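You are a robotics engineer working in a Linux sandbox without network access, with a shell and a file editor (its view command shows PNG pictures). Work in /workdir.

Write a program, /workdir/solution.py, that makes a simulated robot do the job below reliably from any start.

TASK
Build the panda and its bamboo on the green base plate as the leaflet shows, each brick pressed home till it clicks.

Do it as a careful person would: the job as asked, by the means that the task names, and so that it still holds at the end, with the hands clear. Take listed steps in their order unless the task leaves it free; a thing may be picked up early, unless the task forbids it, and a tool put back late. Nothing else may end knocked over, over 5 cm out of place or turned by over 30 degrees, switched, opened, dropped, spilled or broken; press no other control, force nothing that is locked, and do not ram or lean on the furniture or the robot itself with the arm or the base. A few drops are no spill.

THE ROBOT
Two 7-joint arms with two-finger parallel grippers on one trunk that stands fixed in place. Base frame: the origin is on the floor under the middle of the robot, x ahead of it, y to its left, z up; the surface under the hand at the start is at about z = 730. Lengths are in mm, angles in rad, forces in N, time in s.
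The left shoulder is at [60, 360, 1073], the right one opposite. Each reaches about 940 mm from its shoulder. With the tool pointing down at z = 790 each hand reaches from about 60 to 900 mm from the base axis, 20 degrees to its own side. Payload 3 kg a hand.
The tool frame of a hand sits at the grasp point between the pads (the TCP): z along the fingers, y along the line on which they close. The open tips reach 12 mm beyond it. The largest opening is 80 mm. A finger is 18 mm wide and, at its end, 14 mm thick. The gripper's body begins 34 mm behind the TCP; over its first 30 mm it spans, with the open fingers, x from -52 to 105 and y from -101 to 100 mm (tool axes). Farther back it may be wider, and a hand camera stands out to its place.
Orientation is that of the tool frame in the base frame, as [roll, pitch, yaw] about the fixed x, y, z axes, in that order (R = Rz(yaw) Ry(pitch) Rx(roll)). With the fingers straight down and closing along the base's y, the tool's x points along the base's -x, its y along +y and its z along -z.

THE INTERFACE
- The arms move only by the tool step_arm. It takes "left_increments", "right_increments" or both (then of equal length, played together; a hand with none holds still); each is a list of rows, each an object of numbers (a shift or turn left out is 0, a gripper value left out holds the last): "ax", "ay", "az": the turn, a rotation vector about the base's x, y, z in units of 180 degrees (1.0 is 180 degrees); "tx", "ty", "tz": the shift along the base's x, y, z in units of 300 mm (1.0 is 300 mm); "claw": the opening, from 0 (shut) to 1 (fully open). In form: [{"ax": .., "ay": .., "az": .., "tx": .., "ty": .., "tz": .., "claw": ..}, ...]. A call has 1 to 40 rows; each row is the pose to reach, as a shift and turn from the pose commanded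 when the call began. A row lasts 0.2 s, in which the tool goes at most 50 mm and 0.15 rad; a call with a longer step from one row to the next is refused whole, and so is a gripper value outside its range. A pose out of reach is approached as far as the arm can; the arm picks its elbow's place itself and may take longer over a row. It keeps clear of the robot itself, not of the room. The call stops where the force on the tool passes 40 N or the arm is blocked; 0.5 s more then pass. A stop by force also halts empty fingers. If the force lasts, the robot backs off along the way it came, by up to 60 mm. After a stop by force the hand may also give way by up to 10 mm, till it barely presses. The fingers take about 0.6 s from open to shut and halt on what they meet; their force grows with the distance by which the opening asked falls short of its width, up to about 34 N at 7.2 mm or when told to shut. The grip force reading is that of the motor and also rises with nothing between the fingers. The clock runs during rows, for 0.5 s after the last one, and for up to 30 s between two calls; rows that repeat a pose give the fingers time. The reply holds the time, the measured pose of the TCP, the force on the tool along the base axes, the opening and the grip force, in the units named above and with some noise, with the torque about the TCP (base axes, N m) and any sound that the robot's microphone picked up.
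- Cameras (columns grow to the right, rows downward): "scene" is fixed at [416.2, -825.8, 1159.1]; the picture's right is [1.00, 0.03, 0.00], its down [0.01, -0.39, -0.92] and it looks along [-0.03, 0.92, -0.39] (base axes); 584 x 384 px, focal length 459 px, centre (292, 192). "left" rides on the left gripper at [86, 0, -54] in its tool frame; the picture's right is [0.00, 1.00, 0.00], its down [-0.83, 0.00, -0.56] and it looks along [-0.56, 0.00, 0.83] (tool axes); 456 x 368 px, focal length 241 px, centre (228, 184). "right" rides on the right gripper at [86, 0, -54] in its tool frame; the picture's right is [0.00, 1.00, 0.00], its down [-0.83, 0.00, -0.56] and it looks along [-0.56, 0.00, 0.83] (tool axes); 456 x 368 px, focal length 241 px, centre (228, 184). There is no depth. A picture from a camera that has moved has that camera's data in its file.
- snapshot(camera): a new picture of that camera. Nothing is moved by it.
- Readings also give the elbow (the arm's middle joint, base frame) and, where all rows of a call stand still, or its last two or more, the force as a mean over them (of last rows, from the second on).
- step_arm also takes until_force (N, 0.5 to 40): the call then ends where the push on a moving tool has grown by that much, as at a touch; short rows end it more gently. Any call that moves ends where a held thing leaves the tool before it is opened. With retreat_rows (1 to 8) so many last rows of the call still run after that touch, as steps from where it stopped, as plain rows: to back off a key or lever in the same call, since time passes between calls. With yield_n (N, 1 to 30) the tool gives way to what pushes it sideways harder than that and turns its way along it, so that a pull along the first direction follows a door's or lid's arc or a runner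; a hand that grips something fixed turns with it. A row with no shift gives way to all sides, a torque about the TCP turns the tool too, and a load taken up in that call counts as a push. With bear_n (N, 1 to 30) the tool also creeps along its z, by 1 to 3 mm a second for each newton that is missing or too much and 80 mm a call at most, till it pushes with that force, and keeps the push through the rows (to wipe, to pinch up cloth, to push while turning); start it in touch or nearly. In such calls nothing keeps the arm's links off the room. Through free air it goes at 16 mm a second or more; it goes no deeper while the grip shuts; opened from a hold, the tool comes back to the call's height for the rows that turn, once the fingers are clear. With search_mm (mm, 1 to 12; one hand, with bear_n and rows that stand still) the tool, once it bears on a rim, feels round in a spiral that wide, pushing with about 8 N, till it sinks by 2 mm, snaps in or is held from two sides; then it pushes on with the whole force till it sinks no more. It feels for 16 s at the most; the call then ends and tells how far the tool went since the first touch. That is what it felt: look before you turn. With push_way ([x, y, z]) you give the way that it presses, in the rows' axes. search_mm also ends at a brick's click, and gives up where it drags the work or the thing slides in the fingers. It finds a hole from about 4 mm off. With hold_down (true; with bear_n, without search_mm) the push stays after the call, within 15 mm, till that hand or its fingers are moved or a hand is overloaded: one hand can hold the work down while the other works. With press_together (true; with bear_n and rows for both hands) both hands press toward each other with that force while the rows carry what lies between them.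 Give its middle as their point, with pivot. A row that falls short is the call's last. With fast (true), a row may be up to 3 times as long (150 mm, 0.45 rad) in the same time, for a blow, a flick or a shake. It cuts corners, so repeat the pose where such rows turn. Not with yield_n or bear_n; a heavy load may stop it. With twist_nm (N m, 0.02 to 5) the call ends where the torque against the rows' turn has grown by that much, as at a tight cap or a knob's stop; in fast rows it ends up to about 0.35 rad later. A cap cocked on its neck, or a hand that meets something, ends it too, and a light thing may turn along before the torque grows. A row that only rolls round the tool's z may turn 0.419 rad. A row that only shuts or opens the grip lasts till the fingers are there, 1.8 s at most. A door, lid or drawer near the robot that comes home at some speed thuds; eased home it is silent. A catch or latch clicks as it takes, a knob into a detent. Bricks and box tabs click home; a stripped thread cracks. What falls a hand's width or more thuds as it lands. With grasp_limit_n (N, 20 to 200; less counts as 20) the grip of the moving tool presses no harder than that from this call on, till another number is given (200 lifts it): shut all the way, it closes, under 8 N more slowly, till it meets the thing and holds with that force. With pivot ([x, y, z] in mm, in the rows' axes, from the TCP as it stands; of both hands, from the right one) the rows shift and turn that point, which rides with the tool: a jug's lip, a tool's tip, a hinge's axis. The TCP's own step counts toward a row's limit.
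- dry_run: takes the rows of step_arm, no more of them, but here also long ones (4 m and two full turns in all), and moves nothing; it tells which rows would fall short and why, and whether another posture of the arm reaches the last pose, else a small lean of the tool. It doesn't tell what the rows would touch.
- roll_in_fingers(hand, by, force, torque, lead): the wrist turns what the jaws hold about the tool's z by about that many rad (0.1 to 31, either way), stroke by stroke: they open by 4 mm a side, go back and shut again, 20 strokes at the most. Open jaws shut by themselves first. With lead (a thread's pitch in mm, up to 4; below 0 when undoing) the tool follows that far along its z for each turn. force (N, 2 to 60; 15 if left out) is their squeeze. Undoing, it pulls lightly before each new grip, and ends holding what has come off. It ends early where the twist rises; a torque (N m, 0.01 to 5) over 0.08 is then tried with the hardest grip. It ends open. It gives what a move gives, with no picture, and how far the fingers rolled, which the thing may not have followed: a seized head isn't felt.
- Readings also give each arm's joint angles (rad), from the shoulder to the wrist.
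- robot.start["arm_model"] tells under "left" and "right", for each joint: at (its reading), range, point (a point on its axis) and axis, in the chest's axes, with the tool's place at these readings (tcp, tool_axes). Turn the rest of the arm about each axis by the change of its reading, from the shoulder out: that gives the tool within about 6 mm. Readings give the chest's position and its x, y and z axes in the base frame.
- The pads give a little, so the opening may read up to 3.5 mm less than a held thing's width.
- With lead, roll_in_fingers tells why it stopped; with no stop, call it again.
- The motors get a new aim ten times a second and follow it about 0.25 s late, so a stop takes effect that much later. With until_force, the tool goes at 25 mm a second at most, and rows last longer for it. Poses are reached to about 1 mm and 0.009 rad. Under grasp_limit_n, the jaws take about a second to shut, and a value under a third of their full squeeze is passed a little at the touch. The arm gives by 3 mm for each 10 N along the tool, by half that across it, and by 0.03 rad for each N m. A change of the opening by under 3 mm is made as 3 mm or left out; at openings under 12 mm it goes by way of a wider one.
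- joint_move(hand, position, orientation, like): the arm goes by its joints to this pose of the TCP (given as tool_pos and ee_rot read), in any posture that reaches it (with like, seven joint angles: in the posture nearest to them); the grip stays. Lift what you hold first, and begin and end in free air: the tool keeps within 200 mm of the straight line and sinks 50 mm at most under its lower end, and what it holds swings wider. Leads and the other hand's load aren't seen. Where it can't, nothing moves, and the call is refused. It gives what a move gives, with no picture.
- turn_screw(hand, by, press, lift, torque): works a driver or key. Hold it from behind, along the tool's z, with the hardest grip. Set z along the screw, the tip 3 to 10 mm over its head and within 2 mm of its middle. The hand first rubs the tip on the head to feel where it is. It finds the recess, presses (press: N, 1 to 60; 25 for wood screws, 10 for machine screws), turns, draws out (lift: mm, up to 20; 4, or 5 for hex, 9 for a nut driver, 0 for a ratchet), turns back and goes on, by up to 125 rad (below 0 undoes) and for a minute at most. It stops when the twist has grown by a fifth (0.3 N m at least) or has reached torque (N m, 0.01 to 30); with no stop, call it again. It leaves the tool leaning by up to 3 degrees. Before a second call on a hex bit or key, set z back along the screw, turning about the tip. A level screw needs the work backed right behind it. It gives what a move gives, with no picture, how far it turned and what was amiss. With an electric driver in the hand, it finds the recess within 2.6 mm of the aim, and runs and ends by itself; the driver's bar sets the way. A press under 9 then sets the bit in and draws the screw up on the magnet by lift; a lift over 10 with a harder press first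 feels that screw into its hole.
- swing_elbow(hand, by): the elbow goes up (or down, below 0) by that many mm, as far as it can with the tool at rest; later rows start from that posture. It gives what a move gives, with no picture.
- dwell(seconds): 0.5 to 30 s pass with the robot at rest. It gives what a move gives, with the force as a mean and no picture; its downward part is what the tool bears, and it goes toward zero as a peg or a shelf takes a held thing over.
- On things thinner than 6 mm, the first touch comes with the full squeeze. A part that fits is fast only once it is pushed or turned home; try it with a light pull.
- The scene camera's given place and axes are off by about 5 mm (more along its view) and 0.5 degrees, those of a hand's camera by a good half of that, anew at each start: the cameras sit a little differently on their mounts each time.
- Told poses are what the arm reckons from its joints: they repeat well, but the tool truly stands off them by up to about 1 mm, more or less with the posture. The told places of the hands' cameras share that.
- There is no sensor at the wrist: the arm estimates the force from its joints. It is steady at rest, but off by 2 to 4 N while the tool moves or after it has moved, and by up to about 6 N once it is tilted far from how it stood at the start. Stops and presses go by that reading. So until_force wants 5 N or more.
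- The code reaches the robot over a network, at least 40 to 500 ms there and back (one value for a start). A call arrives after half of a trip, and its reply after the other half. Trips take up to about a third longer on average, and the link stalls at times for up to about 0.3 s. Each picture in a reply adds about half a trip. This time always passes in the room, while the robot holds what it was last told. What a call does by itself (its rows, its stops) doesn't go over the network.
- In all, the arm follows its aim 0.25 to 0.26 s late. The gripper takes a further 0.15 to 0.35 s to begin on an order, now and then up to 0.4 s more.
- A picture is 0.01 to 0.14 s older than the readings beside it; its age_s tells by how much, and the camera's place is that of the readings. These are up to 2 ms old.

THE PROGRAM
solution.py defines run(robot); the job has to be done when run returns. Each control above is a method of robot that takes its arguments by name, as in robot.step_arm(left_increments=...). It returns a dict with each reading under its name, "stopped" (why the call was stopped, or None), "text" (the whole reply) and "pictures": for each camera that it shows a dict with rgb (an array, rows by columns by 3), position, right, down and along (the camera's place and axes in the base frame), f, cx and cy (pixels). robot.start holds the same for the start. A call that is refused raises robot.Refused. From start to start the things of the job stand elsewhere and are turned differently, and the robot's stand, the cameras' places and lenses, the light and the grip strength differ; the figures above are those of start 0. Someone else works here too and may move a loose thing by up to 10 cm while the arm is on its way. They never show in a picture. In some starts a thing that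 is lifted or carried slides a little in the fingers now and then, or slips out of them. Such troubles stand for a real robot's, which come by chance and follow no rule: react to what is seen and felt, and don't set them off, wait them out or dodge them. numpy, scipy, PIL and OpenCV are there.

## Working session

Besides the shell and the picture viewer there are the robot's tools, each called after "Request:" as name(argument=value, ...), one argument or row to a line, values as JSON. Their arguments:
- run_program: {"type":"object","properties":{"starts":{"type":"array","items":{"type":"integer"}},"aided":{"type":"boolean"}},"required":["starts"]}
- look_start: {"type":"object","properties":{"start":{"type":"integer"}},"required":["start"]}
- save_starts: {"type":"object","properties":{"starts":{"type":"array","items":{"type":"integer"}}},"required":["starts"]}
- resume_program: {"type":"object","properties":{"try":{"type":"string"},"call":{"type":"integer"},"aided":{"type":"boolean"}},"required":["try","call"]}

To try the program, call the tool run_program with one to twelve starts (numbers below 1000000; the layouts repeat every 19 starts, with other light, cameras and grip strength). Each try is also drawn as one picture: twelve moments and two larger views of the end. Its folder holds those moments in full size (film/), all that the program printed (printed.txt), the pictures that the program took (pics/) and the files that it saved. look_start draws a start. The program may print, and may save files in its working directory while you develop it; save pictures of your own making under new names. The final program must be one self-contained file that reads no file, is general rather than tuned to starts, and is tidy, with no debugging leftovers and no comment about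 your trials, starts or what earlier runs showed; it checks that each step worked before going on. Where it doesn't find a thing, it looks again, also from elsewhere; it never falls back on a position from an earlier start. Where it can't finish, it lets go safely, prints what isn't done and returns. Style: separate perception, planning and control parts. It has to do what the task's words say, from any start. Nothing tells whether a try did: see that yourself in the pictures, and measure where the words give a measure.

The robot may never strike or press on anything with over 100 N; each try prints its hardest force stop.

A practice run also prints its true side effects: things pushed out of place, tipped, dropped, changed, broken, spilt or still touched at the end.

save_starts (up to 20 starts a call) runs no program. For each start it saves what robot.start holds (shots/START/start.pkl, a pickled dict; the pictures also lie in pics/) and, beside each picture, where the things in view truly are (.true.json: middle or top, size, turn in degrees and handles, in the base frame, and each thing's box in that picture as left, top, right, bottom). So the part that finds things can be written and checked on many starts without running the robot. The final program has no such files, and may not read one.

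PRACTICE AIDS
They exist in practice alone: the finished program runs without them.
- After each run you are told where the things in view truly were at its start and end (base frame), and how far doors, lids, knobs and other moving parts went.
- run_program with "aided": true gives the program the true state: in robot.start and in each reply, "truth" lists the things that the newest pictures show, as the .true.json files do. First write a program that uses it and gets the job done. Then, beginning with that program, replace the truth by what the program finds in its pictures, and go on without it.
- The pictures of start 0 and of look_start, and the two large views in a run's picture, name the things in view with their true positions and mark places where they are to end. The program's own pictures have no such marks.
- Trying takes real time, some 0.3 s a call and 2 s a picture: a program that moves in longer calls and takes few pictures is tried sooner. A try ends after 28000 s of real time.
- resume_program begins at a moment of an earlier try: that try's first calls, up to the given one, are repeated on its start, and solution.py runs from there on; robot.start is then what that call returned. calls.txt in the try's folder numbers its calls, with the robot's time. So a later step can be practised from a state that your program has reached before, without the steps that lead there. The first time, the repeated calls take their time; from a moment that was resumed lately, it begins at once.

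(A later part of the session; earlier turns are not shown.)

```bash
cd /workdir && cat src/o_builder.py
```

```text
# ======================================================================================
# Control: handling the bricks
# ======================================================================================

LOOK_HEIGHT = 45.0          # of the hand over its grip, for the close look
NEIGHBOUR_GAP = 2.5         # kept to the bricks beside a seat on the way down
NEIGHBOUR_PUSH = 0.5        # then they serve as a guide
HOME_HEIGHT = 1.3           # heights of a brick over its seat: what counts as home,
ENGAGED_HEIGHT = 2.0        # surely with the studs in it,
PERCHED_HEIGHT = 4.4        # surely on top of them
STUD_FORCE = 2.3            # that it takes to push one stud in
GRIP_HOLDS = 27.0           # under a harder push a brick slides in the fingers
HARDEST_PRESS = 37.0
ROCK_ANGLE = 0.018
SEARCH_OFFSETS = ((0, 0), (-1, 0), (1, 0), (0, 1), (0, -1), (-2, 0), (2, 0))    # along the hand's x and y


class Builder(Scout):
    def __init__(self, robot):
        super().__init__(robot)
        self.mislaid = None                 # the kind of a brick that is out of the stock, and where it was last
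        self.tried = []                     # picks that have been begun and haven't ended with a brick in the fingers

    # ---- Taking a brick and putting it down --------------------------------------------

    def first_in_reach(self, moves, most):
        moves = (move for move in moves if not any(is_near(move.pick, pick) for pick in self.tried[:-1]))
        for move in islice(unlike(moves, same_move), most):
            if self.can_reach(move.arm, *(goal for goal in (move.pick, move.place) if goal is not None)):
                return move
        return None

    def any_move_with(self, bricks):
        """A move that takes one of these bricks, wherever to."""
        for daring, brick in product((False, True), bricks):
            for arms, most in ((self.arms, 6), (self.arms[:1], 30), (self.arms[1:], 30)):
                move = self.first_in_reach(loose_moves(self.scene, brick, arms, daring), most)
                if move:
                    return move
        return None

    def choose_move(self, seat):
        """The next move towards filling the seat: right a tumbled brick, take one straight to the seat, or shift one."""
        scene, arms = self.scene, self.arms
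        scene.sort_out()
        for brick in scene.loose:
            move = brick.tumbled and (self.first_in_reach(rolling_moves(scene, brick, arms), 6) or self.any_move_with([brick]))
            if move:
                return move
        bricks = sorted((brick for brick in scene.loose if brick.kind == seat.kind and not brick.spare and not brick.tumbled),
                        key=lambda brick: np.linalg.norm(brick.pose[:2, 3] - scene.plate[:2, 3]))
        for brick in bricks:
            move = self.first_in_reach(direct_moves(scene, seat, brick, arms), 6)
            if move:
                return move
        move = bricks and self.any_move_with(in_the_way(scene, seat) + bricks)
        if move:
            return move
        scene.loose = [brick for brick in scene.loose if brick not in bricks[:1]]
        self.mislaid, self.tried = (seat.kind, (bricks[0].pose if bricks else scene.plate)[:3, 3]), []
        return None

    def approach(self, move, seat):
        """Brings the hand over the brick for a close look. Gives the move as that corrects it, or None if it needs a new plan."""
        scene, arm, old = self.scene, move.arm, move.brick
        self.tried.append(move.pick)
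        self.go(arm, raised(move.pick, LOOK_HEIGHT), move.opening)
        if old.tumbled:
            return move
        view = arm.look()
        sighting = identify_loose(view, colour_maps(view, arm.tint), scene.table, old)
        scene.loose.remove(old)
        if sighting is None:
            self.mislaid = old.kind, old.pose[:3, 3]
            return None
        brick = LooseBrick([sighting])
        scene.loose.append(brick)
        if brick.kind != old.kind:
            return None
        if move.place is None:
            daring = not Room(scene, brick).admits(move.pick, move.width, move.opening)
            moves = loose_moves(scene, brick, [arm], daring)
        else:
            moves = direct_moves(scene, seat, brick, [arm])
        for new in islice(moves, 60):
            change = difference(new.pick, move.pick)
            if np.linalg.norm(change[:3]) < 14 and np.linalg.norm(change[3:]) < 0.3:
                return new
        return None

    def pick(self, move):
        arm, brick = move.arm, move.brick
        self.scene.loose.remove(brick)
        self.mislaid = brick.kind, brick.pose[:3, 3]
        touched = arm.feel_along([raised(move.pick, 26), move.pick], 5, 7, move.opening)
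        if touched and arm.tool[2, 3] > move.pick[2, 3] + 2:
            raise Setback("a finger met something on its way down")
        arm.set_fingers(0)
        if not -4.5 - 3 * brick.tumbled < arm.opening - move.width < 2:
            raise Setback("the fingers missed the brick")
        arm.kind, arm.held = brick.kind, squared_in_fingers(brick.kind, inverse(arm.tool) @ brick.pose)
        self.tried = []

    def check_held(self, arm):
        """Looks at the brick in the fingers. Gives the view."""
        if arm.opening < PITCH - 4:
            arm.kind = arm.held = None
            raise Setback("the brick slipped out of the fingers")
        view = arm.look()
        arm.held = inverse(arm.tool) @ locate_held(view, arm.kind, arm.held).pose
        if is_thin(arm.kind):
            arm.held = squared_in_fingers(arm.kind, arm.held)
        return view

    def put_down(self, arm, seat, up):
        """Lays the held brick on a free part of the mat, with this direction of it up."""
        scene, kind = self.scene, arm.kind
        over_spot, exact = laying(kind, arm.held, round(arm.opening), up)
        tools = islice(unlike(put_downs(scene, seat, arm, over_spot, self.arms), same_posture), 30)
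        tool = next((tool for tool in tools if self.can_reach(arm, tool)), None)
        if tool is None:
            raise Setback("there is no room to put the brick down")
        self.go(arm, raised(tool, 20))
        arm.feel_along([raised(tool, -5 if exact else -1)], 3, 5)
        laid = arm.tool @ arm.held
        self.mislaid = kind, laid[:3, 3]
        self.release(arm)
        if exact and up[2] > 0.9:
            scene.loose.append(LooseBrick([Sighting(kind, flat_pose(*laid[:2, 3], scene.level, yaw_of(laid)), 1.0)]))
            self.mislaid = None

    def release(self, arm):
        arm.kind = arm.held = None
        arm.set_fingers(min(arm.opening + 2 * RELEASE_GAP + 1, FULL_OPENING))
        arm.rise(25)

    # ---- Seating a brick ---------------------------------------------------------------

    def has_clicked(self):
        """Whether a brick has clicked since the last one was done, beyond those that came loose with a pop."""
        return self.sounds["click"] > self.sounds["pop"]

    def sight_seat(self, arm, seat, hover):
        """Brings the held brick to this offset from its seat and looks at both. Gives the seat's pose; None if out of reach."""
        scene = self.scene
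        for _ in range(4):
            ways = seat_ways(scene, seat, arm)
            tools = [pose(hover) @ scene.plate @ local @ inverse(arm.held) for local in ways]
            index = next((i for i, tool in enumerate(tools) if is_near(tool, arm.tool)
                          or self.can_reach(arm, pose(-hover) @ tool)), None)
            if index is None:
                return None
            if not is_near(tools[index], arm.tool):
                self.go(arm, tools[index])
            view = self.check_held(arm)
            fit = locate_build(view, scene.seats, scene.plate, arm.hidden_with_load(view))
            if fit is None:
                self.find_build(arm)
                continue
            scene.set_plate(fit.pose)
            if any(local is ways[index] for local in seat_ways(scene, seat, arm)):
                return fit.pose @ ways[index]
        return None

    def lower_onto(self, arm, home, away):
        """Brings the held brick down to just over the studs, and steers out the arm's own error.

        Tells whether the way down was free.
        """
        aside, tool = (pose(away * gap) @ home @ inverse(arm.held) for gap in (NEIGHBOUR_GAP, -NEIGHBOUR_PUSH))
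        if arm.feel_along([raised(aside, arm.tool[2, 3] - tool[2, 3] - 4), raised(aside, 12), raised(tool, 9)], 5, 7):
            return False
        for height in (8, 7, 6):
            steps = arm.trim_steps(raised(tool, height))
            if not np.delete(steps, 2).any():
                break
            arm.play([nudged(arm.aim, steps)])
        return True

    def press_held(self, arm, seat, home):
        """Presses the held brick straight towards its home pose, and ends resting lightly on it.

        If a large brick doesn't sink, rocking eases it onto the studs.
        """
        needed = STUD_FORCE * studs_under(self.scene, seat)
        touch = raised(arm.aim, 2 - arm.height_over(home))
        arm.press(touch, np.clip(needed + 10, 16, GRIP_HOLDS))
        for corner in ((1, 1), (-1, -1), (1, -1), (-1, 1)):
            height = arm.height_over(home)
            if self.has_clicked() or height < HOME_HEIGHT or needed < GRIP_HOLDS / 2:
                break
            rocked = home @ pose(rotation=turn(ROCK_ANGLE * np.array([*corner, 0]))) @ inverse(home)
            goal = arm.bearing(raised(rocked @ touch, height - 2), np.clip(needed + 6, 16, GRIP_HOLDS - 3))
            arm.feel_along([goal], 2.5, 35)
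        rest = raised(touch, min(arm.height_over(home), 0) - 2.8)
        arm.play([raised(arm.aim, rest[2, 3] - arm.aim[2, 3]) if arm.stopped else pose(rest[:3, 3], arm.aim[:3, :3])] * 2)

    def is_engaged(self, arm, home):
        """Whether the pressed brick has the studs in it. In doubt it is lifted a little, to see if the build comes along."""
        if self.has_clicked():
            return True
        self.check_held(arm)
        height = arm.height_over(home)
        if -3 < height < ENGAGED_HEIGHT or height > PERCHED_HEIGHT:
            return height < ENGAGED_HEIGHT
        scene, pressed = self.scene, arm.tool
        arm.play([raised(arm.aim, 8 + pressed[2, 3] - arm.aim[2, 3])] * 2)
        view = arm.look()
        carried = arm.tool @ inverse(pressed) @ scene.plate
        if not hangs(view, scene.seats, scene.plate, carried, (arm.tool @ arm.held)[:3, 3], arm.hidden_with_load(view)):
            return False
        arm.feel_along([raised(arm.aim, -11)], 2, 8)
        return True

    def press_with_fingertips(self, arm, kind, home, along, force):
        """Presses on a brick with the shut fingers, this far from its middle. Gives its height over home."""
        rotation = arm.tool[:3, :3]
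        tool = pose(apply(home, (along, 0, kind.height + STUD_HEIGHT)) - TIP_REACH * rotation[:, 2], rotation)
        tool = raised(tool, FINGER_WIDTH / 2 * np.sin(tilt_of(rotation @ POINTING_DOWN)))
        if not Room(self.scene).admits(raised(tool, 2), 0, 0):
            return np.inf
        over = raised(tool, 10)
        arm.follow(arm.line_to(over) if np.linalg.norm((over - arm.aim)[:2, 3]) < 40 else arm.route_to(over, self.room()), 0)
        arm.press(raised(tool, 2), force)
        arm.play([raised(tool, -1.5)] * 2)
        height = arm.tool[2, 3] - tool[2, 3]
        arm.rise(12)
        return height

    def press_home(self, arm, seat, home):
        """Lets go of a brick that is on its studs. Unless it has clicked and is down, the fingertips press it home."""
        scene, height = self.scene, arm.height_over(home)
        force = max(STUD_FORCE * studs_under(scene, seat) + 12, 27)
        scene.seats += (seat,)
        self.mislaid = None
        self.release(arm)
        end = half_size(seat.kind)[0] - PITCH
        for along in (0.0, end / 2, -end / 2, 0.0, end, -end, 0.0)[:7 if end else 3]:
            if self.has_clicked() and height < HOME_HEIGHT:
                break
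            height = self.press_with_fingertips(arm, seat.kind, home, along, min(force, HARDEST_PRESS))
            force += 5
        if not (self.has_clicked() or -3 < height < ENGAGED_HEIGHT + 0.6):
            scene.seats, self.mislaid = scene.seats[:-1], (seat.kind, home[:3, 3])
            raise Setback("the brick didn't go onto its studs")
        if not self.has_clicked() and self.sounds["pop"]:
            for other in reversed(scene.seats[-6:-1]):
                if not self.has_clicked():
                    self.press_with_fingertips(arm, other.kind, scene.plate @ seat_pose(other), 0.0, GRIP_HOLDS)
        if not self.has_clicked():
            print(f"The {seat.kind.name} of step {seat.step} is pressed down, but no click was heard.")
        self.sounds.clear()

    def seat_held(self, arm, seat):
        """Tells whether the held brick went onto its seat. If not, it is still held."""
        away, rise = neighbour_side(self.scene, seat)
        hover = away * NEIGHBOUR_GAP + (0, 0, max(22, rise + 8))
        for offset in SEARCH_OFFSETS:
            home = self.sight_seat(arm, seat, hover)
            if home is None:
                break
            if self.lower_onto(arm, pose(flat_pose(0, 0, 0, yaw_of(arm.tool))[:3, :2] @ offset) @ home, away):
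                self.press_held(arm, seat, home)
                if self.is_engaged(arm, home):
                    self.press_home(arm, seat, home)
                    return True
            arm.rise(hover[2] - arm.height_over(home) + arm.tool[2, 3] - arm.aim[2, 3])
        return False

    # ---- The job -----------------------------------------------------------------------

    def advance(self, seat):
        """One move towards filling the seat."""
        if self.mislaid:
            (kind, near), self.mislaid = self.mislaid, None
            self.hunt(kind, near)
        move = self.choose_move(seat)
        move = move and self.approach(move, seat)
        if move:
            self.pick(move)
            if move.place is None or not self.seat_held(move.arm, seat):
                self.put_down(move.arm, seat, move.up)

    def recover(self, seat):
        """After a setback, gets the working hand empty and into free air."""
        for arm in self.arms:
            if arm.kind:
                arm.rise(30)
                if arm.was_stopped:
                    self.find_build(arm)
                self.put_down(arm, seat, as_standing(LooseBrick([Sighting(arm.kind, arm.tool @ arm.held, 1.0)]))[1][:3, 2]
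                              @ (arm.tool @ arm.held)[:3, :3])
            elif not arm.parked:
                if self.mislaid:
                    self.mislaid = self.mislaid[0], arm.tool[:3, 3]
                self.release(arm)
                if arm.was_stopped:
                    self.find_build(arm)
            arm.was_stopped = False

    def fill(self, seat):
        upset = False
        for _ in range(20):
            try:
                if upset:
                    self.recover(seat)
                    upset = False
                if seat not in self.scene.seats:
                    self.advance(seat)
                if seat in self.scene.seats:
                    return
            except (Setback, self.robot.Refused) as setback:
                print(f"Step {seat.step}: {setback}.")
                upset = True
        raise Setback(f"the {seat.kind.name} of step {seat.step} couldn't be fitted")

    def build(self):
        self.explore()
        for seat in LEAFLET:
            self.fill(seat)
        for arm in self.arms:
            self.park(arm)


def run(robot):
    Builder(robot).build()
```

```bash
cd /workdir && cat src/i_grips.py src/m_arm.py
```

```text
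# ======================================================================================
# Planning: grips
# ======================================================================================

PICK_GAP = 5.5              # between each open finger and the brick to be picked
RELEASE_GAP = 4.0
HANDY_PLACE = np.array([470.0, 0.0])
CHANGE_OF_ARM = 0.3         # costs are in units of about 8 s

# tool: the hand's pose in the brick's frame; width: of the brick between the fingers.
Grip = namedtuple("Grip", "tool width cost")
# A brick is taken with the hand at pick, its fingers open this far. It goes to its seat with the hand at place,
# or else is put down so that the direction up (in its own frame) points up.
Move = namedtuple("Move", "arm brick pick width opening place up", defaults=[None, UP])


def tip_height(kind):
    """Of the fingertips over a held brick's underside: clear of the studs round a brick, low on a thin plate."""
    return 1.4 if kind.height < BRICK_HEIGHT else max(7.5, kind.height - 20)


def make_grip(kind, quarter, lean=0.0, offset=0.0, roll=0.0, skew=0.0):
    """A grip with the camera on one of the brick's four sides, or None where the brick is too wide that way."""
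    length, width = 2 * half_size(kind)[::-1 if quarter % 2 else 1]
    if width + 2 * PICK_GAP > FULL_OPENING or abs(offset) > length / 2 - 3.5:
        return None
    yaw = quarter * np.pi / 2
    rotation = hand_rotation(yaw + skew, lean, roll)
    pad_depth = (kind.height - tip_height(kind)) / 2
    height = tip_height(kind) + pad_depth * np.cos(lean) + FINGER_WIDTH / 2 * abs(np.sin(lean))
    pad = np.array([offset * np.cos(yaw), offset * np.sin(yaw), height])
    cost = 3 * abs(lean) + 6 * abs(roll) + 4 * abs(skew) + abs(offset) / 10 + width / 100
    return Grip(pose(pad - rotation[:, 2] * (TIP_REACH - pad_depth), rotation), width, cost)


def seat_grips(scene, seat):
    """The grips with which a brick can be pressed onto its seat. The camera should see much of the build."""
    room, target = Room(scene), scene.plate @ seat_pose(seat)
    leans = (0,) if is_thin(seat.kind) else (0, -12, -16, 15)
    grips = []
    for quarter, lean, offset in product(range(4), np.radians(leans), (0, 4.5, -4.5)):
        grip = make_grip(seat.kind, quarter, lean, offset)
        if grip and room.admits(target @ grip.tool, grip.width, grip.width + 2 * RELEASE_GAP):
            camera_side = (seat_pose(seat) @ grip.tool)[:2, 0]
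            grips.append(grip._replace(cost=grip.cost + max(0, camera_side @ seat_pose(seat)[:2, 3]) / 200))
    return grips


def turned_alike(kind):
    """The turns after which a brick of this kind looks the same."""
    return [flat_pose(0, 0, 0, yaw) for yaw in np.arange(0, 2 * np.pi - 0.1, symmetry(kind))]


@lru_cache(maxsize=None)
def seat_poses(seat):
    return [seat_pose(seat) @ alike for alike in turned_alike(seat.kind)]


def seat_ways(scene, seat, arm):
    """The seat's poses on the plate in which this hand could seat the brick as it holds it, the best first."""
    room, width, options = Room(scene), round(arm.opening + 0.8), []
    for local in seat_poses(seat):
        tool = scene.plate @ local @ inverse(arm.held)
        if strain(arm, tool) < np.inf and room.admits(raised(tool, 2), width, width + 2 * RELEASE_GAP):
            camera_side = (inverse(scene.plate) @ tool)[:2, 0]
            options.append((strain(arm, tool) + travel_cost(arm, arm.tool, tool) + max(0, camera_side @ local[:2, 3]) / 200, local))
    return [local for _, local in sorted(options, key=lambda option: option[0])]


def best_front(scene, arms):
    """The plate has two long sides. Gives its pose with that one as the front which leaves the hands more at ease."""
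    def cost(plate):
        trial, total = copy(scene), 0.0
        trial.plate, trial.loose = plate, []
        for index, seat in enumerate(LEAFLET):
            trial.seats = LEAFLET[:index]
            grips = seat_grips(trial, seat)
            costs = [min([8.0] + [grip.cost + strain(arm, plate @ seat_pose(seat) @ grip.tool) for grip in grips]) for arm in arms]
            total += 5 * min(costs) + min(max(costs), 2)
        return total
    return min((scene.plate @ alike for alike in turned_alike(BASE_PLATE)), key=cost)


def same_posture(first, second):
    step = difference(first, second)
    return np.linalg.norm(step[:3]) < 60 and np.linalg.norm(step[3:]) < 0.19


def unlike(options, alike):
    """The options that aren't like any before them."""
    earlier = []
    for option in options:
        if not any(alike(option, other) for other in earlier):
            earlier.append(option)
            yield option


def same_move(first, second):
    return (first.arm is second.arm and same_posture(first.pick, second.pick)
            and (first.place is None or same_posture(first.place, second.place)))


def travel_cost(arm, first, last):
    return efforts(np.array([unwound(arm, first), unwound(arm, last)]))[0] / 40


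def direct_moves(scene, seat, brick, arms):
    """Ways to take a brick so that the same hand can seat it, the best first."""
    if is_aslant(brick.pose):
        return
    options = []
    target = scene.plate @ seat_pose(seat)
    for grip, arm, alike in product(seat_grips(scene, seat), arms, turned_alike(seat.kind)):
        pick, place = brick.pose @ alike @ grip.tool, target @ grip.tool
        cost = grip.cost + strain(arm, pick) + strain(arm, place)
        if cost < np.inf:
            cost += travel_cost(arm, arm.tool, pick) + travel_cost(arm, pick, place) + CHANGE_OF_ARM * arm.parked
            options.append((cost, Move(arm, brick, pick, grip.width, grip.width + 2 * PICK_GAP, place)))
    room = Room(scene, without=brick)
    for _, move in sorted(options, key=lambda option: option[0]):
        if room.admits(move.pick, move.width, move.opening):
            yield move


def loose_moves(scene, brick, arms, daring=False):
    """Ways to take a brick at all, the best first: also leaning, off its middle or askew.

    Daring ones go where a thing beside the mat could be in the way; the less far, the better.
    """
    (box, standing), options = as_standing(brick), []
    thin = is_thin(box)
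    upright = flat_pose(*standing[:3, 3], yaw_of(standing))
    tilt = difference(standing, upright)
    frames = [(1 - share, nudged(upright, share * tilt)) for share in ((1, 0.6, 0.2) if is_aslant(standing) else (1,))]
    leans = np.radians((0, 12, -12, 24) if thin else (0, 12, -12, 24, 34))
    offsets = (0, 6, -6) if box.length <= 2 else (0, 12, -12, 24, -24)
    twists = np.radians([(0, 0), (10, 0), (-10, 0), (0, 20), (0, -20)])
    for quarter, lean, offset, (roll, skew) in product(range(4), leans, offsets, twists):
        grip = make_grip(box, quarter, lean, offset, roll, skew)
        if grip is None:
            continue
        opening = grip.width + 2 * PICK_GAP + round(FINGER_WIDTH * abs(np.sin(skew)) + 12 * abs(np.sin(roll)))
        for (misfit, frame), arm in product(frames, arms):
            pick = frame @ grip.tool
            cost = grip.cost + 0.5 * misfit + strain(arm, pick) + 0.5 * abs(pick[:3, 1] @ brick.pose[:3, 2])
            if cost < np.inf and opening <= FULL_OPENING:
                cost += travel_cost(arm, arm.tool, pick) + CHANGE_OF_ARM * arm.parked
                options.append((cost, Move(arm, brick, pick, grip.width, opening, up=standing[:3, 2] @ brick.pose[:3, :3])))
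    room, wary, queue = Room(scene, brick, daring), Room(scene, brick), []
    for order, (cost, move) in enumerate(sorted(options, key=lambda option: option[0])):
        while queue and queue[0][0] <= cost:
            yield heappop(queue)[2]
        lift = max(0, 0.9 - room.headroom(apply(move.pick, finger_points(move.width, move.opening)), 0.8))
        move = move._replace(pick=raised(move.pick, lift))
        tips = apply(inverse(standing) @ move.pick, [(0, side * move.width / 2, TIP_REACH) for side in (1, -1)])
        bite = box.height - tips[:, 2].max()
        if bite > (2.0 if thin else 5.0) and room.admits(move.pick, move.width, move.opening):
            risk = daring and sum(max(0, -wary.headroom(apply(move.pick, part), 0)) / 12
                                  for part in (HAND_BODY, finger_points(move.width, move.opening)))
            heappush(queue, (cost + risk + max(0, (5 if thin else 10) - bite) * 0.5, order, move))
    while queue:
        yield heappop(queue)[2]


def rolls_needed(kind, up):
    """How many quarter turns right a brick with this direction up. To roll it off a long side, the fingers span its length."""
    axis = np.abs(up).argmax()
    if axis == 2:
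        return 0 if up[2] > 0 else 2
    return 2 if axis == 1 and make_grip(kind, 1) is None else 1


def rolling_moves(scene, brick, arms):
    """Ways to take a tumbled brick with the hand leaning far, so that it can be put down on a better face."""
    box, standing = as_standing(brick)
    if is_aslant(standing) and tilt_of(standing) > 0.15:
        return
    options, now = [], rolls_needed(brick.kind, brick.pose[2, :3])
    for quarter, lean, arm in product(range(4), np.radians((52, 47, 41)), arms):
        way = turn((0, 0, quarter * np.pi / 2))[:, 0]
        up = standing[:3, :3] @ way @ brick.pose[:3, :3]
        length = abs(way[:2] @ half_size(box)) * 2
        grip = make_grip(box, quarter, lean, max(0, length / 2 - 11))
        if grip and rolls_needed(brick.kind, up) < now:
            pick = standing @ grip.tool
            cost = strain(arm, pick) - 3 * lean + length / 50 + travel_cost(arm, arm.tool, pick) + CHANGE_OF_ARM * arm.parked
            if is_thin(brick.kind):
                up = unit(up + 0.7 * UP)        # a plate doesn't stay on its edge: it has to fall the right way
            if cost < np.inf:
                options.append((cost, Move(arm, brick, pick, grip.width, grip.width + 2 * PICK_GAP, up=up)))
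    room, body = Room(scene, without=brick), Room(scene)
    for _, move in sorted(options, key=lambda option: option[0]):
        lift = max(0, 0.9 - room.headroom(apply(move.pick, finger_points(move.width, move.opening)), 0.8))
        move = move._replace(pick=raised(move.pick, lift))
        if lift < 3 and room.admits(move.pick, move.width, move.opening) and body.headroom(apply(move.pick, HAND_BODY), 0) > 0:
            yield move


def laying(kind, held, width, up):
    """The hand's pose, over a spot at the origin, for letting go of a held brick with this direction up.

    Where the hand can't lean that far, the brick is let go a little aslant or from above; then the second result is false.
    """
    swing, options = swing_between(POINTING_DOWN @ held[:3, :3] @ up, UP), []
    brick, fingers = apply(held, brick_surface(kind)), finger_points(width, width + 2 * RELEASE_GAP)
    for slant in np.arange(0, min(0.39, np.linalg.norm(swing)) + 1e-6, 0.03):
        rotation = turn(swing * (1 - slant / max(np.linalg.norm(swing), 1e-9))) @ POINTING_DOWN
        lowest = (brick @ rotation[2]).min()
        fall = max(0, lowest - (HAND_BODY @ rotation[2]).min() + 5, lowest - (fingers @ rotation[2]).min() - 1)
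        middle = rotation @ middle_of(kind, held)
        options.append((slant + fall / 25, pose((-middle[0], -middle[1], fall - lowest), rotation)))
    cost, tool = min(options, key=lambda option: option[0])
    return tool, cost < 0.1


def free_spots(scene, kind, near):
    """Places on the mat with room for a brick and the fingers round it: near this place, and handy for both arms."""
    table, room = scene.table, Room(scene)
    size = np.linalg.norm(full_size(kind)[:2]) / 2
    places = table.places[::6, ::6].reshape(-1, 2)
    places = places[(table.within_mat(places) > size + 20) & (np.linalg.norm(places - near[:2], axis=1) > 25)]
    costs = np.linalg.norm(places - HANDY_PLACE, axis=1) + 0.6 * np.linalg.norm(places - near[:2], axis=1)
    points = np.c_[places, np.full(len(places), scene.level)][costs.argsort()]
    gaps = sum(room.floor(points, size + spare) < scene.level + 1 for spare in (18, 32))
    return [*points[gaps == 2][:40], *points[gaps == 1][:20]]


def put_downs(scene, seat, arm, over_spot, arms):
    """Poses in which a hand can put its brick down: first those from which the next move with it will be easy."""
    room, fallback = Room(scene), []
    width, here = round(arm.opening), yaw_of(arm.tool) - yaw_of(over_spot)
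    for spot in free_spots(scene, arm.kind, arm.tool[:3, 3]):
        options = []
        for change in (0, 0.5, -0.5, 1.0, -1.0, 1.6, -1.6, 2.3, -2.3):
            tool = flat_pose(*spot, here + change) @ over_spot
            if strain(arm, tool) < 1 and room.admits(raised(tool, 2), width, width + 2 * RELEASE_GAP):
                fallback.append(tool)
                laid = LooseBrick([Sighting(arm.kind, tool @ arm.held, 1.0)])
                if rolls_needed(arm.kind, laid.pose[2, :3]):
                    after = next(rolling_moves(scene, laid, arms), None)
                elif arm.kind == seat.kind:
                    laid.pose = flat_pose(*spot, yaw_of(laid.pose))
                    after = next(direct_moves(scene, seat, laid, arms), None)
                else:
                    after = Move(arm, laid, tool, width, width)
                if after:
                    options.append((strain(arm, tool) + strain(after.arm, after.pick) + abs(change) / 4, tool))
                    if options[-1][0] < 0.5:
                        break
        if options:
            yield min(options, key=lambda option: option[0])[1]
    yield from fallback


def in_the_way(scene, seat):
    """The loose bricks that lie so close beside the base plate that they may keep the fingers from a seat on it."""
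    local, span = inverse(scene.plate @ seat_pose(seat)), half_size(seat.kind) + FINGER_THICKNESS + RELEASE_GAP + 8
    return [brick for brick in scene.loose if seat.layer == 0
            and (np.abs(apply(local @ brick.pose, brick_surface(brick.kind))[:, :2]) < span).all(1).any()]


def neighbour_side(scene, seat):
    """The way from the bricks that stand flush with the seat, in the base frame, and how high they rise over it."""
    block, away, rise = seat_block(seat), np.zeros(3), 0.0
    for other in map(seat_block, scene.seats):
        apart = np.array([block.x - other.x, block.y - other.y])
        gaps = np.abs(apart) - np.array([block.columns + other.columns, block.rows + other.rows]) * PITCH / 2
        if other.z + other.height > block.z + 1 and gaps.max() < 1:
            away[:2] += np.sign(apart) * (gaps > -1)
            rise = max(rise, other.z + other.height + STUD_HEIGHT - block.z)
    return scene.plate[:3, :3] @ np.clip(away, -1, 1), rise


def studs_under(scene, seat):
    """How many studs go into the brick on this seat."""
    block = seat_block(seat)
    studs = edge_model(build_blocks(scene.seats)).studs - (block.x, block.y, block.z)
    return int((np.abs(studs) < (block.columns * PITCH / 2, block.rows * PITCH / 2, 1)).all(1).sum())


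def squared_in_fingers(kind, held):
    """A brick's pose in the tool frame once the pads have centred it and turned its sides to them."""
    across = held[:3, np.abs(held[1, :3]).argmax()]
    swing = swing_between(across, (0, np.sign(across[1]), 0))
    return pose(middle_of(kind, held) * (1, 0, 1), turn(swing) @ held[:3, :3]) @ pose((0, 0, -kind.height / 2))
# ======================================================================================
# Control: one arm with its camera
# ======================================================================================

ARM_STIFFNESS = 2.3         # N for each mm that the aim lies under the hand
OUTWARD_STRAY = 0.15        # mm for each of those mm
SMALLEST_STEPS = np.array([1, 1, 1, 0.009, 0.009, 0.009])


class Setback(Exception):
    """A step didn't work; the job can go on after a new look."""


class Arm:
    """Moves one hand to absolute poses and takes its pictures."""

    def __init__(self, robot, side, sounds):
        self.robot, self.side, self.sounds = robot, side, sounds
        self.sign = 1 if side == "left" else -1
        self.shoulder = np.array(robot.start["arm_model"][side]["point"][0]) + robot.start["chest position"]
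        self.height_error = 0.0             # of this arm's readings against the other's
        self.read(robot.start)
        self.aim = self.tool                # the pose commanded last
        told = robot.start["pictures"][side]
        axes = Rotation.from_matrix(np.stack([told["right"], told["down"], told["along"]], 1)).as_matrix()
        self.mount = inverse(self.tool) @ pose(told["position"], axes)
        self.tint = None                    # of the mat, in this camera
        self.kind = self.held = None        # the brick in the fingers, and its pose in the tool frame
        self.parked = False
        self.was_stopped = False            # by something that wasn't expected in its way

    def read(self, reply):
        def reading(name):
            return np.array(reply[f"{self.side}_{name}"], float)
        self.tool = pose(reading("tool_pos") - self.height_error * UP, Rotation.from_euler("xyz", reading("ee_rot")).as_matrix())
        self.force = reading("wrist_force")
        self.opening = float(reading("gripper_width"))
        self.stopped = bool(reply.get("stopped"))
        self.listen(reply)
        if "left the tool" in str(reply.get("stopped")):
            self.kind = self.held = None
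            self.aim = self.tool
            raise Setback("the brick slipped out of the fingers")

    def correct_height(self, error):
        self.height_error += error
        self.tool, self.aim = raised(self.tool, -error), raised(self.aim, -error)

    def listen(self, reply):
        self.sounds.update({name: str(reply.get("heard")).count(name) for name in ("click", "pop")})

    def rows(self, poses, opening=None):
        steps = np.array([difference(target, self.aim) for target in poses])
        for last, step in zip(steps[:-1, 3:], steps[1:, 3:]):
            if last @ step < -1:            # past half a turn, the turn is counted on
                step -= 2 * np.pi * unit(step)
        steps /= [300.0] * 3 + [np.pi] * 3
        claw = {} if opening is None else {"claw": float(np.clip(opening / FULL_OPENING, 0, 1))}
        return {f"{self.side}_increments": [dict(zip(("tx", "ty", "tz", "ax", "ay", "az"), map(float, step)), **claw)
                                            for step in steps]}

    def play(self, poses, opening=None, **options):
        """One call through these poses. Tells whether it ran to its end."""
        self.read(self.robot.step_arm(**self.rows(poses, opening), **options))
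        self.aim = self.tool if self.stopped else poses[-1]
        self.parked = False
        return not self.stopped

    def follow(self, path, opening=None):
        """Goes through the poses in free air."""
        while path:
            count = next((i for i, p in enumerate(path[:40]) if np.linalg.norm(difference(p, self.aim)[3:]) > 2.8), 40)
            if not self.play(path[:count], opening):
                self.was_stopped = True
                raise Setback(f"the {self.side} hand was stopped on its way")
            path = path[count:]
        miss = difference(self.tool, self.aim)
        if np.linalg.norm(miss[:3]) > 2.5 or np.linalg.norm(miss[3:]) > 0.02:
            self.aim = self.tool
        if np.linalg.norm(miss[:3]) > 5 or np.linalg.norm(miss[3:]) > 0.05:
            raise Setback(f"the {self.side} hand fell short of its aim")

    def line_to(self, *targets):
        states = np.array([unwound(self, tool) for tool in (self.aim, *targets)])
        return [row for index in range(len(targets)) for row in rows_along(states[index:index + 2])]

    def route_to(self, goal, room):
        load = finger_points(0, FULL_OPENING)
        if self.kind:
            load = np.r_[load, apply(self.held, brick_surface(self.kind))]
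        return plan_route(self, room, self.aim, goal, load)

    def reaches(self, *goals):
        """Whether the arm can go to these poses in turn, each time coming from above."""
        path, last = [], self.aim
        for goal in goals:
            ends = np.array([unwound(self, last), unwound(self, raised(goal, 50))])
            states = np.linspace(*ends, int(abs(ends[1, 6] - ends[0, 6]) / 0.8) + 3)[1:]
            outward = states[:-1, :2] - self.shoulder[:2]
            states[:-1, :2] += outward * np.maximum(330 / np.linalg.norm(outward, axis=1, keepdims=True) - 1, 0)
            path += [*map(wound, states), goal]
            last = goal
        try:
            return "fall short" not in self.robot.dry_run(**self.rows(path))["text"]
        except self.robot.Refused:
            return False

    def feel_along(self, targets, step, force, opening=None):
        """Goes through the poses in steps of so many mm. Tells whether it met something on the way."""
        path = []
        for start, target in zip([self.aim, *targets], targets):
            change = difference(target, start)
            count = int(max(np.linalg.norm(change[:3]) / step, np.linalg.norm(change[3:]) / 0.06)) + 1
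            path += [nudged(start, change * i / count) for i in range(1, count + 1)]
        return not self.play(path, opening, until_force=force)

    def bearing(self, touch, force):
        """The aim that bears with this force, given the aim that just touches. The arm gives, and strays outward."""
        inward = np.r_[self.shoulder[:2] - touch[:2, 3], 0]
        return pose((OUTWARD_STRAY * inward / np.linalg.norm(inward) - (0, 0, 1)) * force / ARM_STIFFNESS) @ touch

    def press(self, touch, force):
        """Pushes down till the force is reached."""
        self.feel_along([touch, self.bearing(touch, force + 10)], 1.6, force)

    def rise(self, height):
        self.follow(self.line_to(raised(self.aim, height)))

    def height_over(self, home):
        return (self.tool @ self.held - home)[2, 3]

    def trim_steps(self, target):
        """The change of aim that takes the hand from where it is to the target, in the arm's own smallest steps."""
        steps = difference(target, self.tool) / SMALLEST_STEPS
        return np.trunc(steps + 0.38 * np.sign(steps)) * SMALLEST_STEPS

    def set_fingers(self, opening):
        self.play([self.aim], opening)

    def look(self):
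        reply = self.robot.snapshot(camera=self.side)
        self.listen(reply)
        view = View(reply["pictures"][self.side], self.tool, self.mount)
        for hull in finger_hulls(self.opening):
            view.hidden |= view.outline(apply(self.tool, hull), grow=3)
        return view

    def hidden_with_load(self, view):
        if self.kind is None:
            return view.hidden
        return view.hidden | view.outline(apply(self.tool @ self.held, loose_model(self.kind).corners()), grow=3)

    def camera_over(self, point, distance, yaw, lean=0.0):
        """The hand's pose in which its camera looks at the point from that far."""
        rotation = hand_rotation(yaw, lean)
        return pose(point - rotation @ apply(self.mount, (0, 0, distance)), rotation)
```

```bash
cd /workdir && cat src/a_model.py src/h_path.py
```

```text
"""Builds the brick panda and its bamboo on the green base plate, as the leaflet shows.

Parts: the bricks and the leaflet's steps; perception (colour maps, edge models fitted to the hand
cameras' pictures); planning (grips, clearances, reach); control (arm moves, picking, pressing).
Lengths are in mm, angles in rad, forces in N; poses are 4 x 4 matrices in the base frame.
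"""
from collections import Counter, namedtuple
from copy import copy
from functools import cached_property, lru_cache
from heapq import heappop, heappush
from itertools import chain, islice, product

import cv2
import numpy as np
from scipy.optimize import least_squares, linear_sum_assignment
from scipy.spatial.transform import Rotation

# ======================================================================================
# The bricks and the leaflet
# ======================================================================================

PITCH = 16.0
BRICK_HEIGHT = 19.2
PLATE_HEIGHT = 6.4
PLAY = 0.1                  # a brick's side stands this far inside its grid cell
STUD_RADIUS = 4.7
BORE_RADIUS = 2.8
STUD_HEIGHT = 4.2

# A kind's own frame: origin in the middle of its underside, x along its length, z up.
Kind = namedtuple("Kind", "name colour length width height")
BASE_PLATE = Kind("green base plate", "green", 10, 6, PLATE_HEIGHT)
WHITE_PLATE = Kind("white 2x2 plate", "white", 2, 2, PLATE_HEIGHT)
WHITE_1X2 = Kind("white 1x2 brick", "white", 2, 1, BRICK_HEIGHT)
WHITE_2X2 = Kind("white 2x2 brick", "white", 2, 2, BRICK_HEIGHT)
WHITE_2X4 = Kind("white 2x4 brick", "white", 4, 2, BRICK_HEIGHT)
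WHITE_2X6 = Kind("white 2x6 brick", "white", 6, 2, BRICK_HEIGHT)
BLACK_1X2 = Kind("black 1x2 brick", "black", 2, 1, BRICK_HEIGHT)
BLACK_2X2 = Kind("black 2x2 brick", "black", 2, 2, BRICK_HEIGHT)
BLACK_2X4 = Kind("black 2x4 brick", "black", 4, 2, BRICK_HEIGHT)
BLACK_2X6 = Kind("black 2x6 brick", "black", 6, 2, BRICK_HEIGHT)
GREEN_2X2 = Kind("green 2x2 brick", "green", 2, 2, BRICK_HEIGHT)
ORANGE_2X2 = Kind("orange 2x2 brick", "orange", 2, 2, BRICK_HEIGHT)

# A box with studs, square to the axes of the body that it belongs to.
Block = namedtuple("Block", "colour x y z columns rows height")


# A brick's place in the leaflet: its first stud from the plate's left and from its front, its layer,
# and whether its length runs from front to back.
Seat = namedtuple("Seat", "step kind column row layer crosswise", defaults=[False])
LEAFLET = (
    Seat(2, WHITE_2X2, 2, 3, 0),
    Seat(3, BLACK_2X4, 0, 1, 0, True), Seat(3, BLACK_2X4, 4, 1, 0, True),
    Seat(4, WHITE_2X4, 1, 3, 1), Seat(4, WHITE_PLATE, 0, 1, 1), Seat(4, WHITE_PLATE, 4, 1, 1),
    Seat(5, BLACK_2X6, 0, 3, 2),
    Seat(6, WHITE_2X6, 0, 3, 3),
    Seat(7, WHITE_2X2, 2, 3, 4), Seat(7, BLACK_1X2, 1, 3, 4, True), Seat(7, BLACK_1X2, 4, 3, 4, True),
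    Seat(8, WHITE_1X2, 0, 3, 4, True), Seat(8, WHITE_1X2, 5, 3, 4, True),
    Seat(9, WHITE_2X6, 0, 3, 5),
    Seat(10, BLACK_2X2, 0, 3, 6), Seat(10, BLACK_2X2, 4, 3, 6),
    Seat(11, GREEN_2X2, 8, 1, 0), Seat(11, ORANGE_2X2, 8, 1, 1), Seat(11, GREEN_2X2, 8, 1, 2),
)
BRICK_KINDS = sorted({seat.kind for seat in LEAFLET})


def own_block(kind):
    return Block(kind.colour, 0.0, 0.0, 0.0, kind.length, kind.width, kind.height)


def seat_block(seat):
    """The seated brick in the base plate's frame."""
    kind = seat.kind
    columns, rows = (kind.width, kind.length) if seat.crosswise else (kind.length, kind.width)
    return Block(kind.colour, (seat.column + (columns - BASE_PLATE.length) / 2) * PITCH,
                 (seat.row + (rows - BASE_PLATE.width) / 2) * PITCH, PLATE_HEIGHT + seat.layer * BRICK_HEIGHT,
                 columns, rows, kind.height)


def seat_pose(seat):
    block = seat_block(seat)
    return flat_pose(block.x, block.y, block.z, np.pi / 2 * seat.crosswise)


def build_blocks(seats):
    return (own_block(BASE_PLATE), *map(seat_block, seats))


def half_size(kind):
    return np.array([kind.length, kind.width]) * PITCH / 2


def full_size(kind):
    """Length, width and height with the studs."""
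    return np.r_[2 * half_size(kind), kind.height + STUD_HEIGHT]


def is_thin(kind):
    return kind.height == PLATE_HEIGHT


def symmetry(kind):
    return np.pi / 2 if kind.length == kind.width else np.pi


# ======================================================================================
# Geometry
# ======================================================================================

UP = np.array([0.0, 0.0, 1.0])


def turn(vector):
    return Rotation.from_rotvec(vector).as_matrix()


def turn_vector(matrix):
    return Rotation.from_matrix(matrix[:3, :3]).as_rotvec()


def pose(position=(0, 0, 0), rotation=None):
    matrix = np.eye(4)
    matrix[:3, 3] = position
    if rotation is not None:
        matrix[:3, :3] = rotation
    return matrix


def flat_pose(x, y, z, yaw):
    return pose((x, y, z), turn((0, 0, yaw)))


def inverse(matrix):
    return pose(-matrix[:3, :3].T @ matrix[:3, 3], matrix[:3, :3].T)


def apply(matrix, points):
    return np.asarray(points, float) @ matrix[:3, :3].T + matrix[:3, 3]


def nudged(matrix, step):
    """The pose shifted by step[:3] and turned about its origin by step[3:], in the outer frame's axes."""
    return pose(matrix[:3, 3] + step[:3], turn(step[3:]) @ matrix[:3, :3])


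def raised(matrix, height):
    return pose((0, 0, height)) @ matrix


def difference(matrix, reference):
    """The step that nudges reference into matrix."""
    return np.r_[matrix[:3, 3] - reference[:3, 3], turn_vector(matrix[:3, :3] @ reference[:3, :3].T)]


def is_near(matrix, reference):
    step = difference(matrix, reference)
    return np.linalg.norm(step[:3]) < 6 and np.linalg.norm(step[3:]) < 0.1


def yaw_of(matrix):
    return np.arctan2(matrix[1, 0], matrix[0, 0])


def tilt_of(matrix):
    return np.arccos(np.clip(matrix[2, 2], -1, 1))


def wrapped(angle, period=2 * np.pi):
    return (angle + period / 2) % period - period / 2


def unit(vector):
    return vector / np.linalg.norm(vector)


def swing_between(start, end):
    """The shortest turn, as a vector, that takes one direction into the other."""
    axis = np.cross(start, end)
    return axis * np.arctan2(np.linalg.norm(axis), np.dot(start, end)) / max(np.linalg.norm(axis), 1e-9)


def box_corners(low, high):
    return np.array(list(product(*zip(low, high))), float)


def box_surface(low, high, spacing):
    axes = [np.linspace(a, b, int(np.ceil((b - a) / spacing)) + 1) for a, b in zip(low, high)]
    grid = np.stack(np.meshgrid(*axes), -1).reshape(-1, 3)
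    return grid[((grid == low) | (grid == high)).any(1)]


@lru_cache(maxsize=None)
def brick_surface(kind):
    """Points all over a brick, in its own frame."""
    half = half_size(kind)
    studs = half - PITCH / 2 + STUD_RADIUS
    return np.r_[box_surface((*-half, 0), (*half, kind.height), 8),
                 box_surface((*-studs, kind.height), (*studs, kind.height + STUD_HEIGHT), 8)]


# ======================================================================================
# Planning: the hand's shape, the room round it, and paths
# ======================================================================================

FULL_OPENING = 80.0
TIP_REACH = 12.0            # of the fingertips beyond the TCP
FINGER_WIDTH = 18.0
FINGER_THICKNESS = 14.0
WRIST_DISTANCE = 210.0      # from the TCP back to the wrist's joints
POINTING_DOWN = np.diag([-1.0, 1.0, -1.0])
ROW_SHIFT, ROW_TURN = 46.0, 0.142


HAND_BODY = np.concatenate([
    box_surface((-32, -101, -107), (32, 101, -34), 12),     # the gripper
    box_surface((-54, -45, -93), (-32, 45, -52), 12),       # its connector box
    box_surface((32, -24, -110), (110, 24, -36), 12),       # the camera on its bracket
    box_surface((-50, -50, -300), (50, 50, -107), 20),      # the wrist
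])


@lru_cache(maxsize=None)
def finger_points(narrow, wide):
    """The space that the fingers sweep between two openings, in the tool frame."""
    finger = np.r_[box_surface((-FINGER_WIDTH / 2, narrow / 2, -9), (FINGER_WIDTH / 2, wide / 2 + FINGER_THICKNESS, TIP_REACH), 4),
                   box_surface((-10, narrow / 2 + 4, -34), (10, wide / 2 + 26, -12), 8)]
    return np.r_[finger, finger * (1, -1, 1)]


def finger_hulls(opening):
    """Corners of the pads and of the shanks above them, in the tool frame."""
    hulls = []
    for side in (np.array([1, 1, 1]), np.array([1, -1, 1])):
        inner = opening / 2
        hulls.append(side * box_corners((-9, inner, -9), (9, inner + FINGER_THICKNESS, TIP_REACH)))
        hulls.append(side * np.r_[box_corners((-9, inner + 6, -9), (9, inner + 16, -6)),
                                  box_corners((-11, inner, -45), (11, inner + 28, -32))])
    return hulls


def hand_rotation(yaw, lean=0.0, roll=0.0):
    """Fingers down, the camera behind them as seen along yaw; a lean tips the wrist away from the camera's side."""
    return turn((0, 0, yaw)) @ turn((0, lean, 0)) @ turn((roll, 0, 0)) @ POINTING_DOWN


def as_standing(brick):
    """A stand-in for a brick that lies anyhow: a plain box that stands on its lowest face, and its pose."""
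    kind, placed, size = brick.kind, brick.pose, full_size(brick.kind)
    up = np.abs(placed[2, :3]).argmax()
    if up == 2 and placed[2, 2] > 0:
        return kind, placed
    along, across = sorted({0, 1, 2} - {up}, key=lambda axis: -size[axis])
    x, z = placed[:3, along], placed[:3, up] * np.sign(placed[2, up])
    box = kind._replace(length=size[along] / PITCH, width=size[across] / PITCH, height=size[up])
    return box, pose(apply(placed, (0, 0, size[2] / 2)) - z * size[up] / 2, np.stack([x, np.cross(z, x), z], 1))


class Room:
    """What a hand has to stay above: the table with its things, the loose bricks and the build."""

    def __init__(self, scene, without=None, daring=False):
        self.table = scene.table
        self.daring = daring                # leaves out the things beside the mat, whose heights are upper bounds
        self.cruising_level = scene.level + BRICK_HEIGHT + STUD_HEIGHT + 3    # clears bricks that aren't known of
        self.boxes = []
        for block in build_blocks(scene.seats):
            placed, half = scene.plate @ pose((block.x, block.y, 0)), np.array([block.columns, block.rows]) * PITCH / 2
            top = scene.level + block.z + block.height
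            self.boxes += [(placed, half - PLAY, top), (placed, half - PITCH / 2 + STUD_RADIUS, top + STUD_HEIGHT)]
        for brick in scene.loose:
            if brick is not without:
                corners = brick.corners()
                placed = flat_pose(*corners.mean(0), yaw_of(as_standing(brick)[1]))
                half = np.abs(apply(inverse(placed), corners)[:, :2]).max(0)
                self.boxes.append((placed, half + 3, corners[:, 2].max() + 1))

    def floor(self, points, margin):
        """For each point the level of the table, or of the highest brick that comes within the margin of it sideways."""
        floor = self.table.ground(points, margin + 1.5)
        middle = points[:, :2].mean(0)
        radius = np.linalg.norm(points[:, :2] - middle, axis=1).max() + 2 * abs(margin)
        for placed, half, top in self.boxes:
            if np.linalg.norm(placed[:2, 3] - middle) < radius + np.linalg.norm(half):
                over = (np.abs((points[:, :2] - placed[:2, 3]) @ placed[:2, :2]) < half + margin).all(1)
                floor[over] = np.maximum(floor[over], top)
        return floor

    def headroom(self, points, margin):
        """By how much the lowest of the points clears all that comes within the margin of it sideways."""
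        tops = 0 if self.daring else self.table.tops(points, margin + 4)
        return float((points[:, 2] - np.maximum(self.floor(points, margin), tops)).min())

    def could_lie(self, kind, placed):
        """Whether a brick at this pose rests on something without being sunk into it."""
        points = apply(placed, brick_surface(kind))
        return ((points[:, 2] - self.table.ground(points, -4)).min() > -2.5
                and (points[:, 2] - self.floor(points, -6)).min() > -6 and (points[:, 2] - self.floor(points, 3)).min() < 2.5)

    def intrusion(self, tool, narrow, wide):
        """How far short of this pose the hand may be stopped, coming straight down to work its fingers there."""
        return max(0.0, 0.3 - self.headroom(apply(tool, finger_points(narrow, wide)), 0.8),
                   4 - self.headroom(apply(tool, HAND_BODY), 4))

    def admits(self, tool, narrow, wide):
        return self.intrusion(tool, narrow, wide) == 0


def unwound(arm, tool):
    """A pose as position, tilt and yaw; the yaw is counted as the wrist has to turn, round its middle position."""
    _, _, z, w = Rotation.from_matrix(tool[:3, :3] @ POINTING_DOWN).as_quat()
    middle = easy_yaw(arm, tool[:3, 3])
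    yaw = middle + wrapped(2 * np.arctan2(z, w) - middle)
    return np.r_[tool[:3, 3], turn_vector(turn((0, 0, -yaw)) @ tool[:3, :3] @ POINTING_DOWN), yaw]


def wound(state):
    return pose(state[:3], turn((0, 0, state[6])) @ turn(state[3:6]) @ POINTING_DOWN)


def easy_yaw(arm, position):
    x, y = position[:2] - arm.shoulder[:2]
    return np.arctan2(y, x) - arm.sign * np.pi / 4


def strain(arm, tool):
    """A rough cost of a pose for the arm: 0 where it is at ease, infinite where it can't be reached."""
    wrist = apply(tool, (0, 0, -WRIST_DISTANCE)) - arm.shoulder
    near, far = np.linalg.norm(wrist[:2]), np.linalg.norm(wrist)
    twist = abs(unwound(arm, tool)[6] - easy_yaw(arm, tool[:3, 3]))
    tipped_back = tool[:2, 2] @ unit(wrist[:2])         # this brings the forearm down to the table
    if near < 235 or far > 880 or twist > 2.95 or tipped_back > 0.58:
        return np.inf
    across = -arm.sign * tool[1, 3]                     # towards the other shoulder
    return (max(0, 290 - near) + max(0, far - 790) + max(0, across - 300)) / 25 + max(0, twist - 2.2) * 3


def efforts(states):
    """How many rows each stretch between the states takes."""
    change = np.diff(states, axis=0)
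    return np.maximum(np.linalg.norm(change[:, :3], axis=1) / ROW_SHIFT,
                      (np.linalg.norm(change[:, 3:6], axis=1) + np.abs(change[:, 6])) / ROW_TURN)


def rows_along(states):
    """Poses for the rows along a line of states, with a gentle start and end."""
    done = np.r_[0, np.cumsum(efforts(states) + 1e-9)]
    count = int(np.ceil(done[-1]))
    shares = np.arange(1, count + 1) / count if count < 2 else np.r_[np.arange(0.5, count) / count, 1]
    return [wound(state) for state in np.stack([np.interp(shares * done[-1], done, column) for column in states.T], 1)]


def plan_route(arm, room, start, goal, load):
    """Rows that go up from start, across low over all that is in the way, and down to goal."""
    ends = np.array([unwound(arm, start), unwound(arm, goal)])
    states = np.linspace(*ends, int(efforts(ends)[0] * 2.5) + 2)
    outward = states[:, :2] - arm.shoulder[:2]
    radii = np.linalg.norm(outward, axis=1)
    least = np.linspace(*np.minimum(radii[[0, -1]], 330), len(states))
    states[:, :2] += outward * np.maximum(least / radii - 1, 0)[:, None]
    if room is None:
        needed = np.full(len(states), ends[:, 2].max())
    else:
        shape = np.r_[HAND_BODY, load]
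        shapes = [apply(wound(state), shape) for state in states]
        needed = states[:, 2] + [max(9 - room.headroom(points, 12), room.cruising_level - points[:, 2].min()) for points in shapes]
    way = np.r_[0, np.cumsum(np.linalg.norm(np.diff(states[:, :2], axis=0), axis=1) + 100 * np.abs(np.diff(states[:, 6])))]
    apart = np.abs(way[:, None] - way)
    floor = (needed - np.maximum(apart - 35, 0)).max(1)
    states[:, 2] = np.maximum.reduce([floor, np.full(len(states), ends[:, 2].min()),
                                      ends[0, 2] - apart[0], ends[1, 2] - apart[-1]])
    legs = [np.array([ends[0], states[0]]), states, np.array([states[-1], ends[1]])]
    return [row for leg in legs if efforts(leg).sum() > 0.01 for row in rows_along(leg)] or [goal]
```

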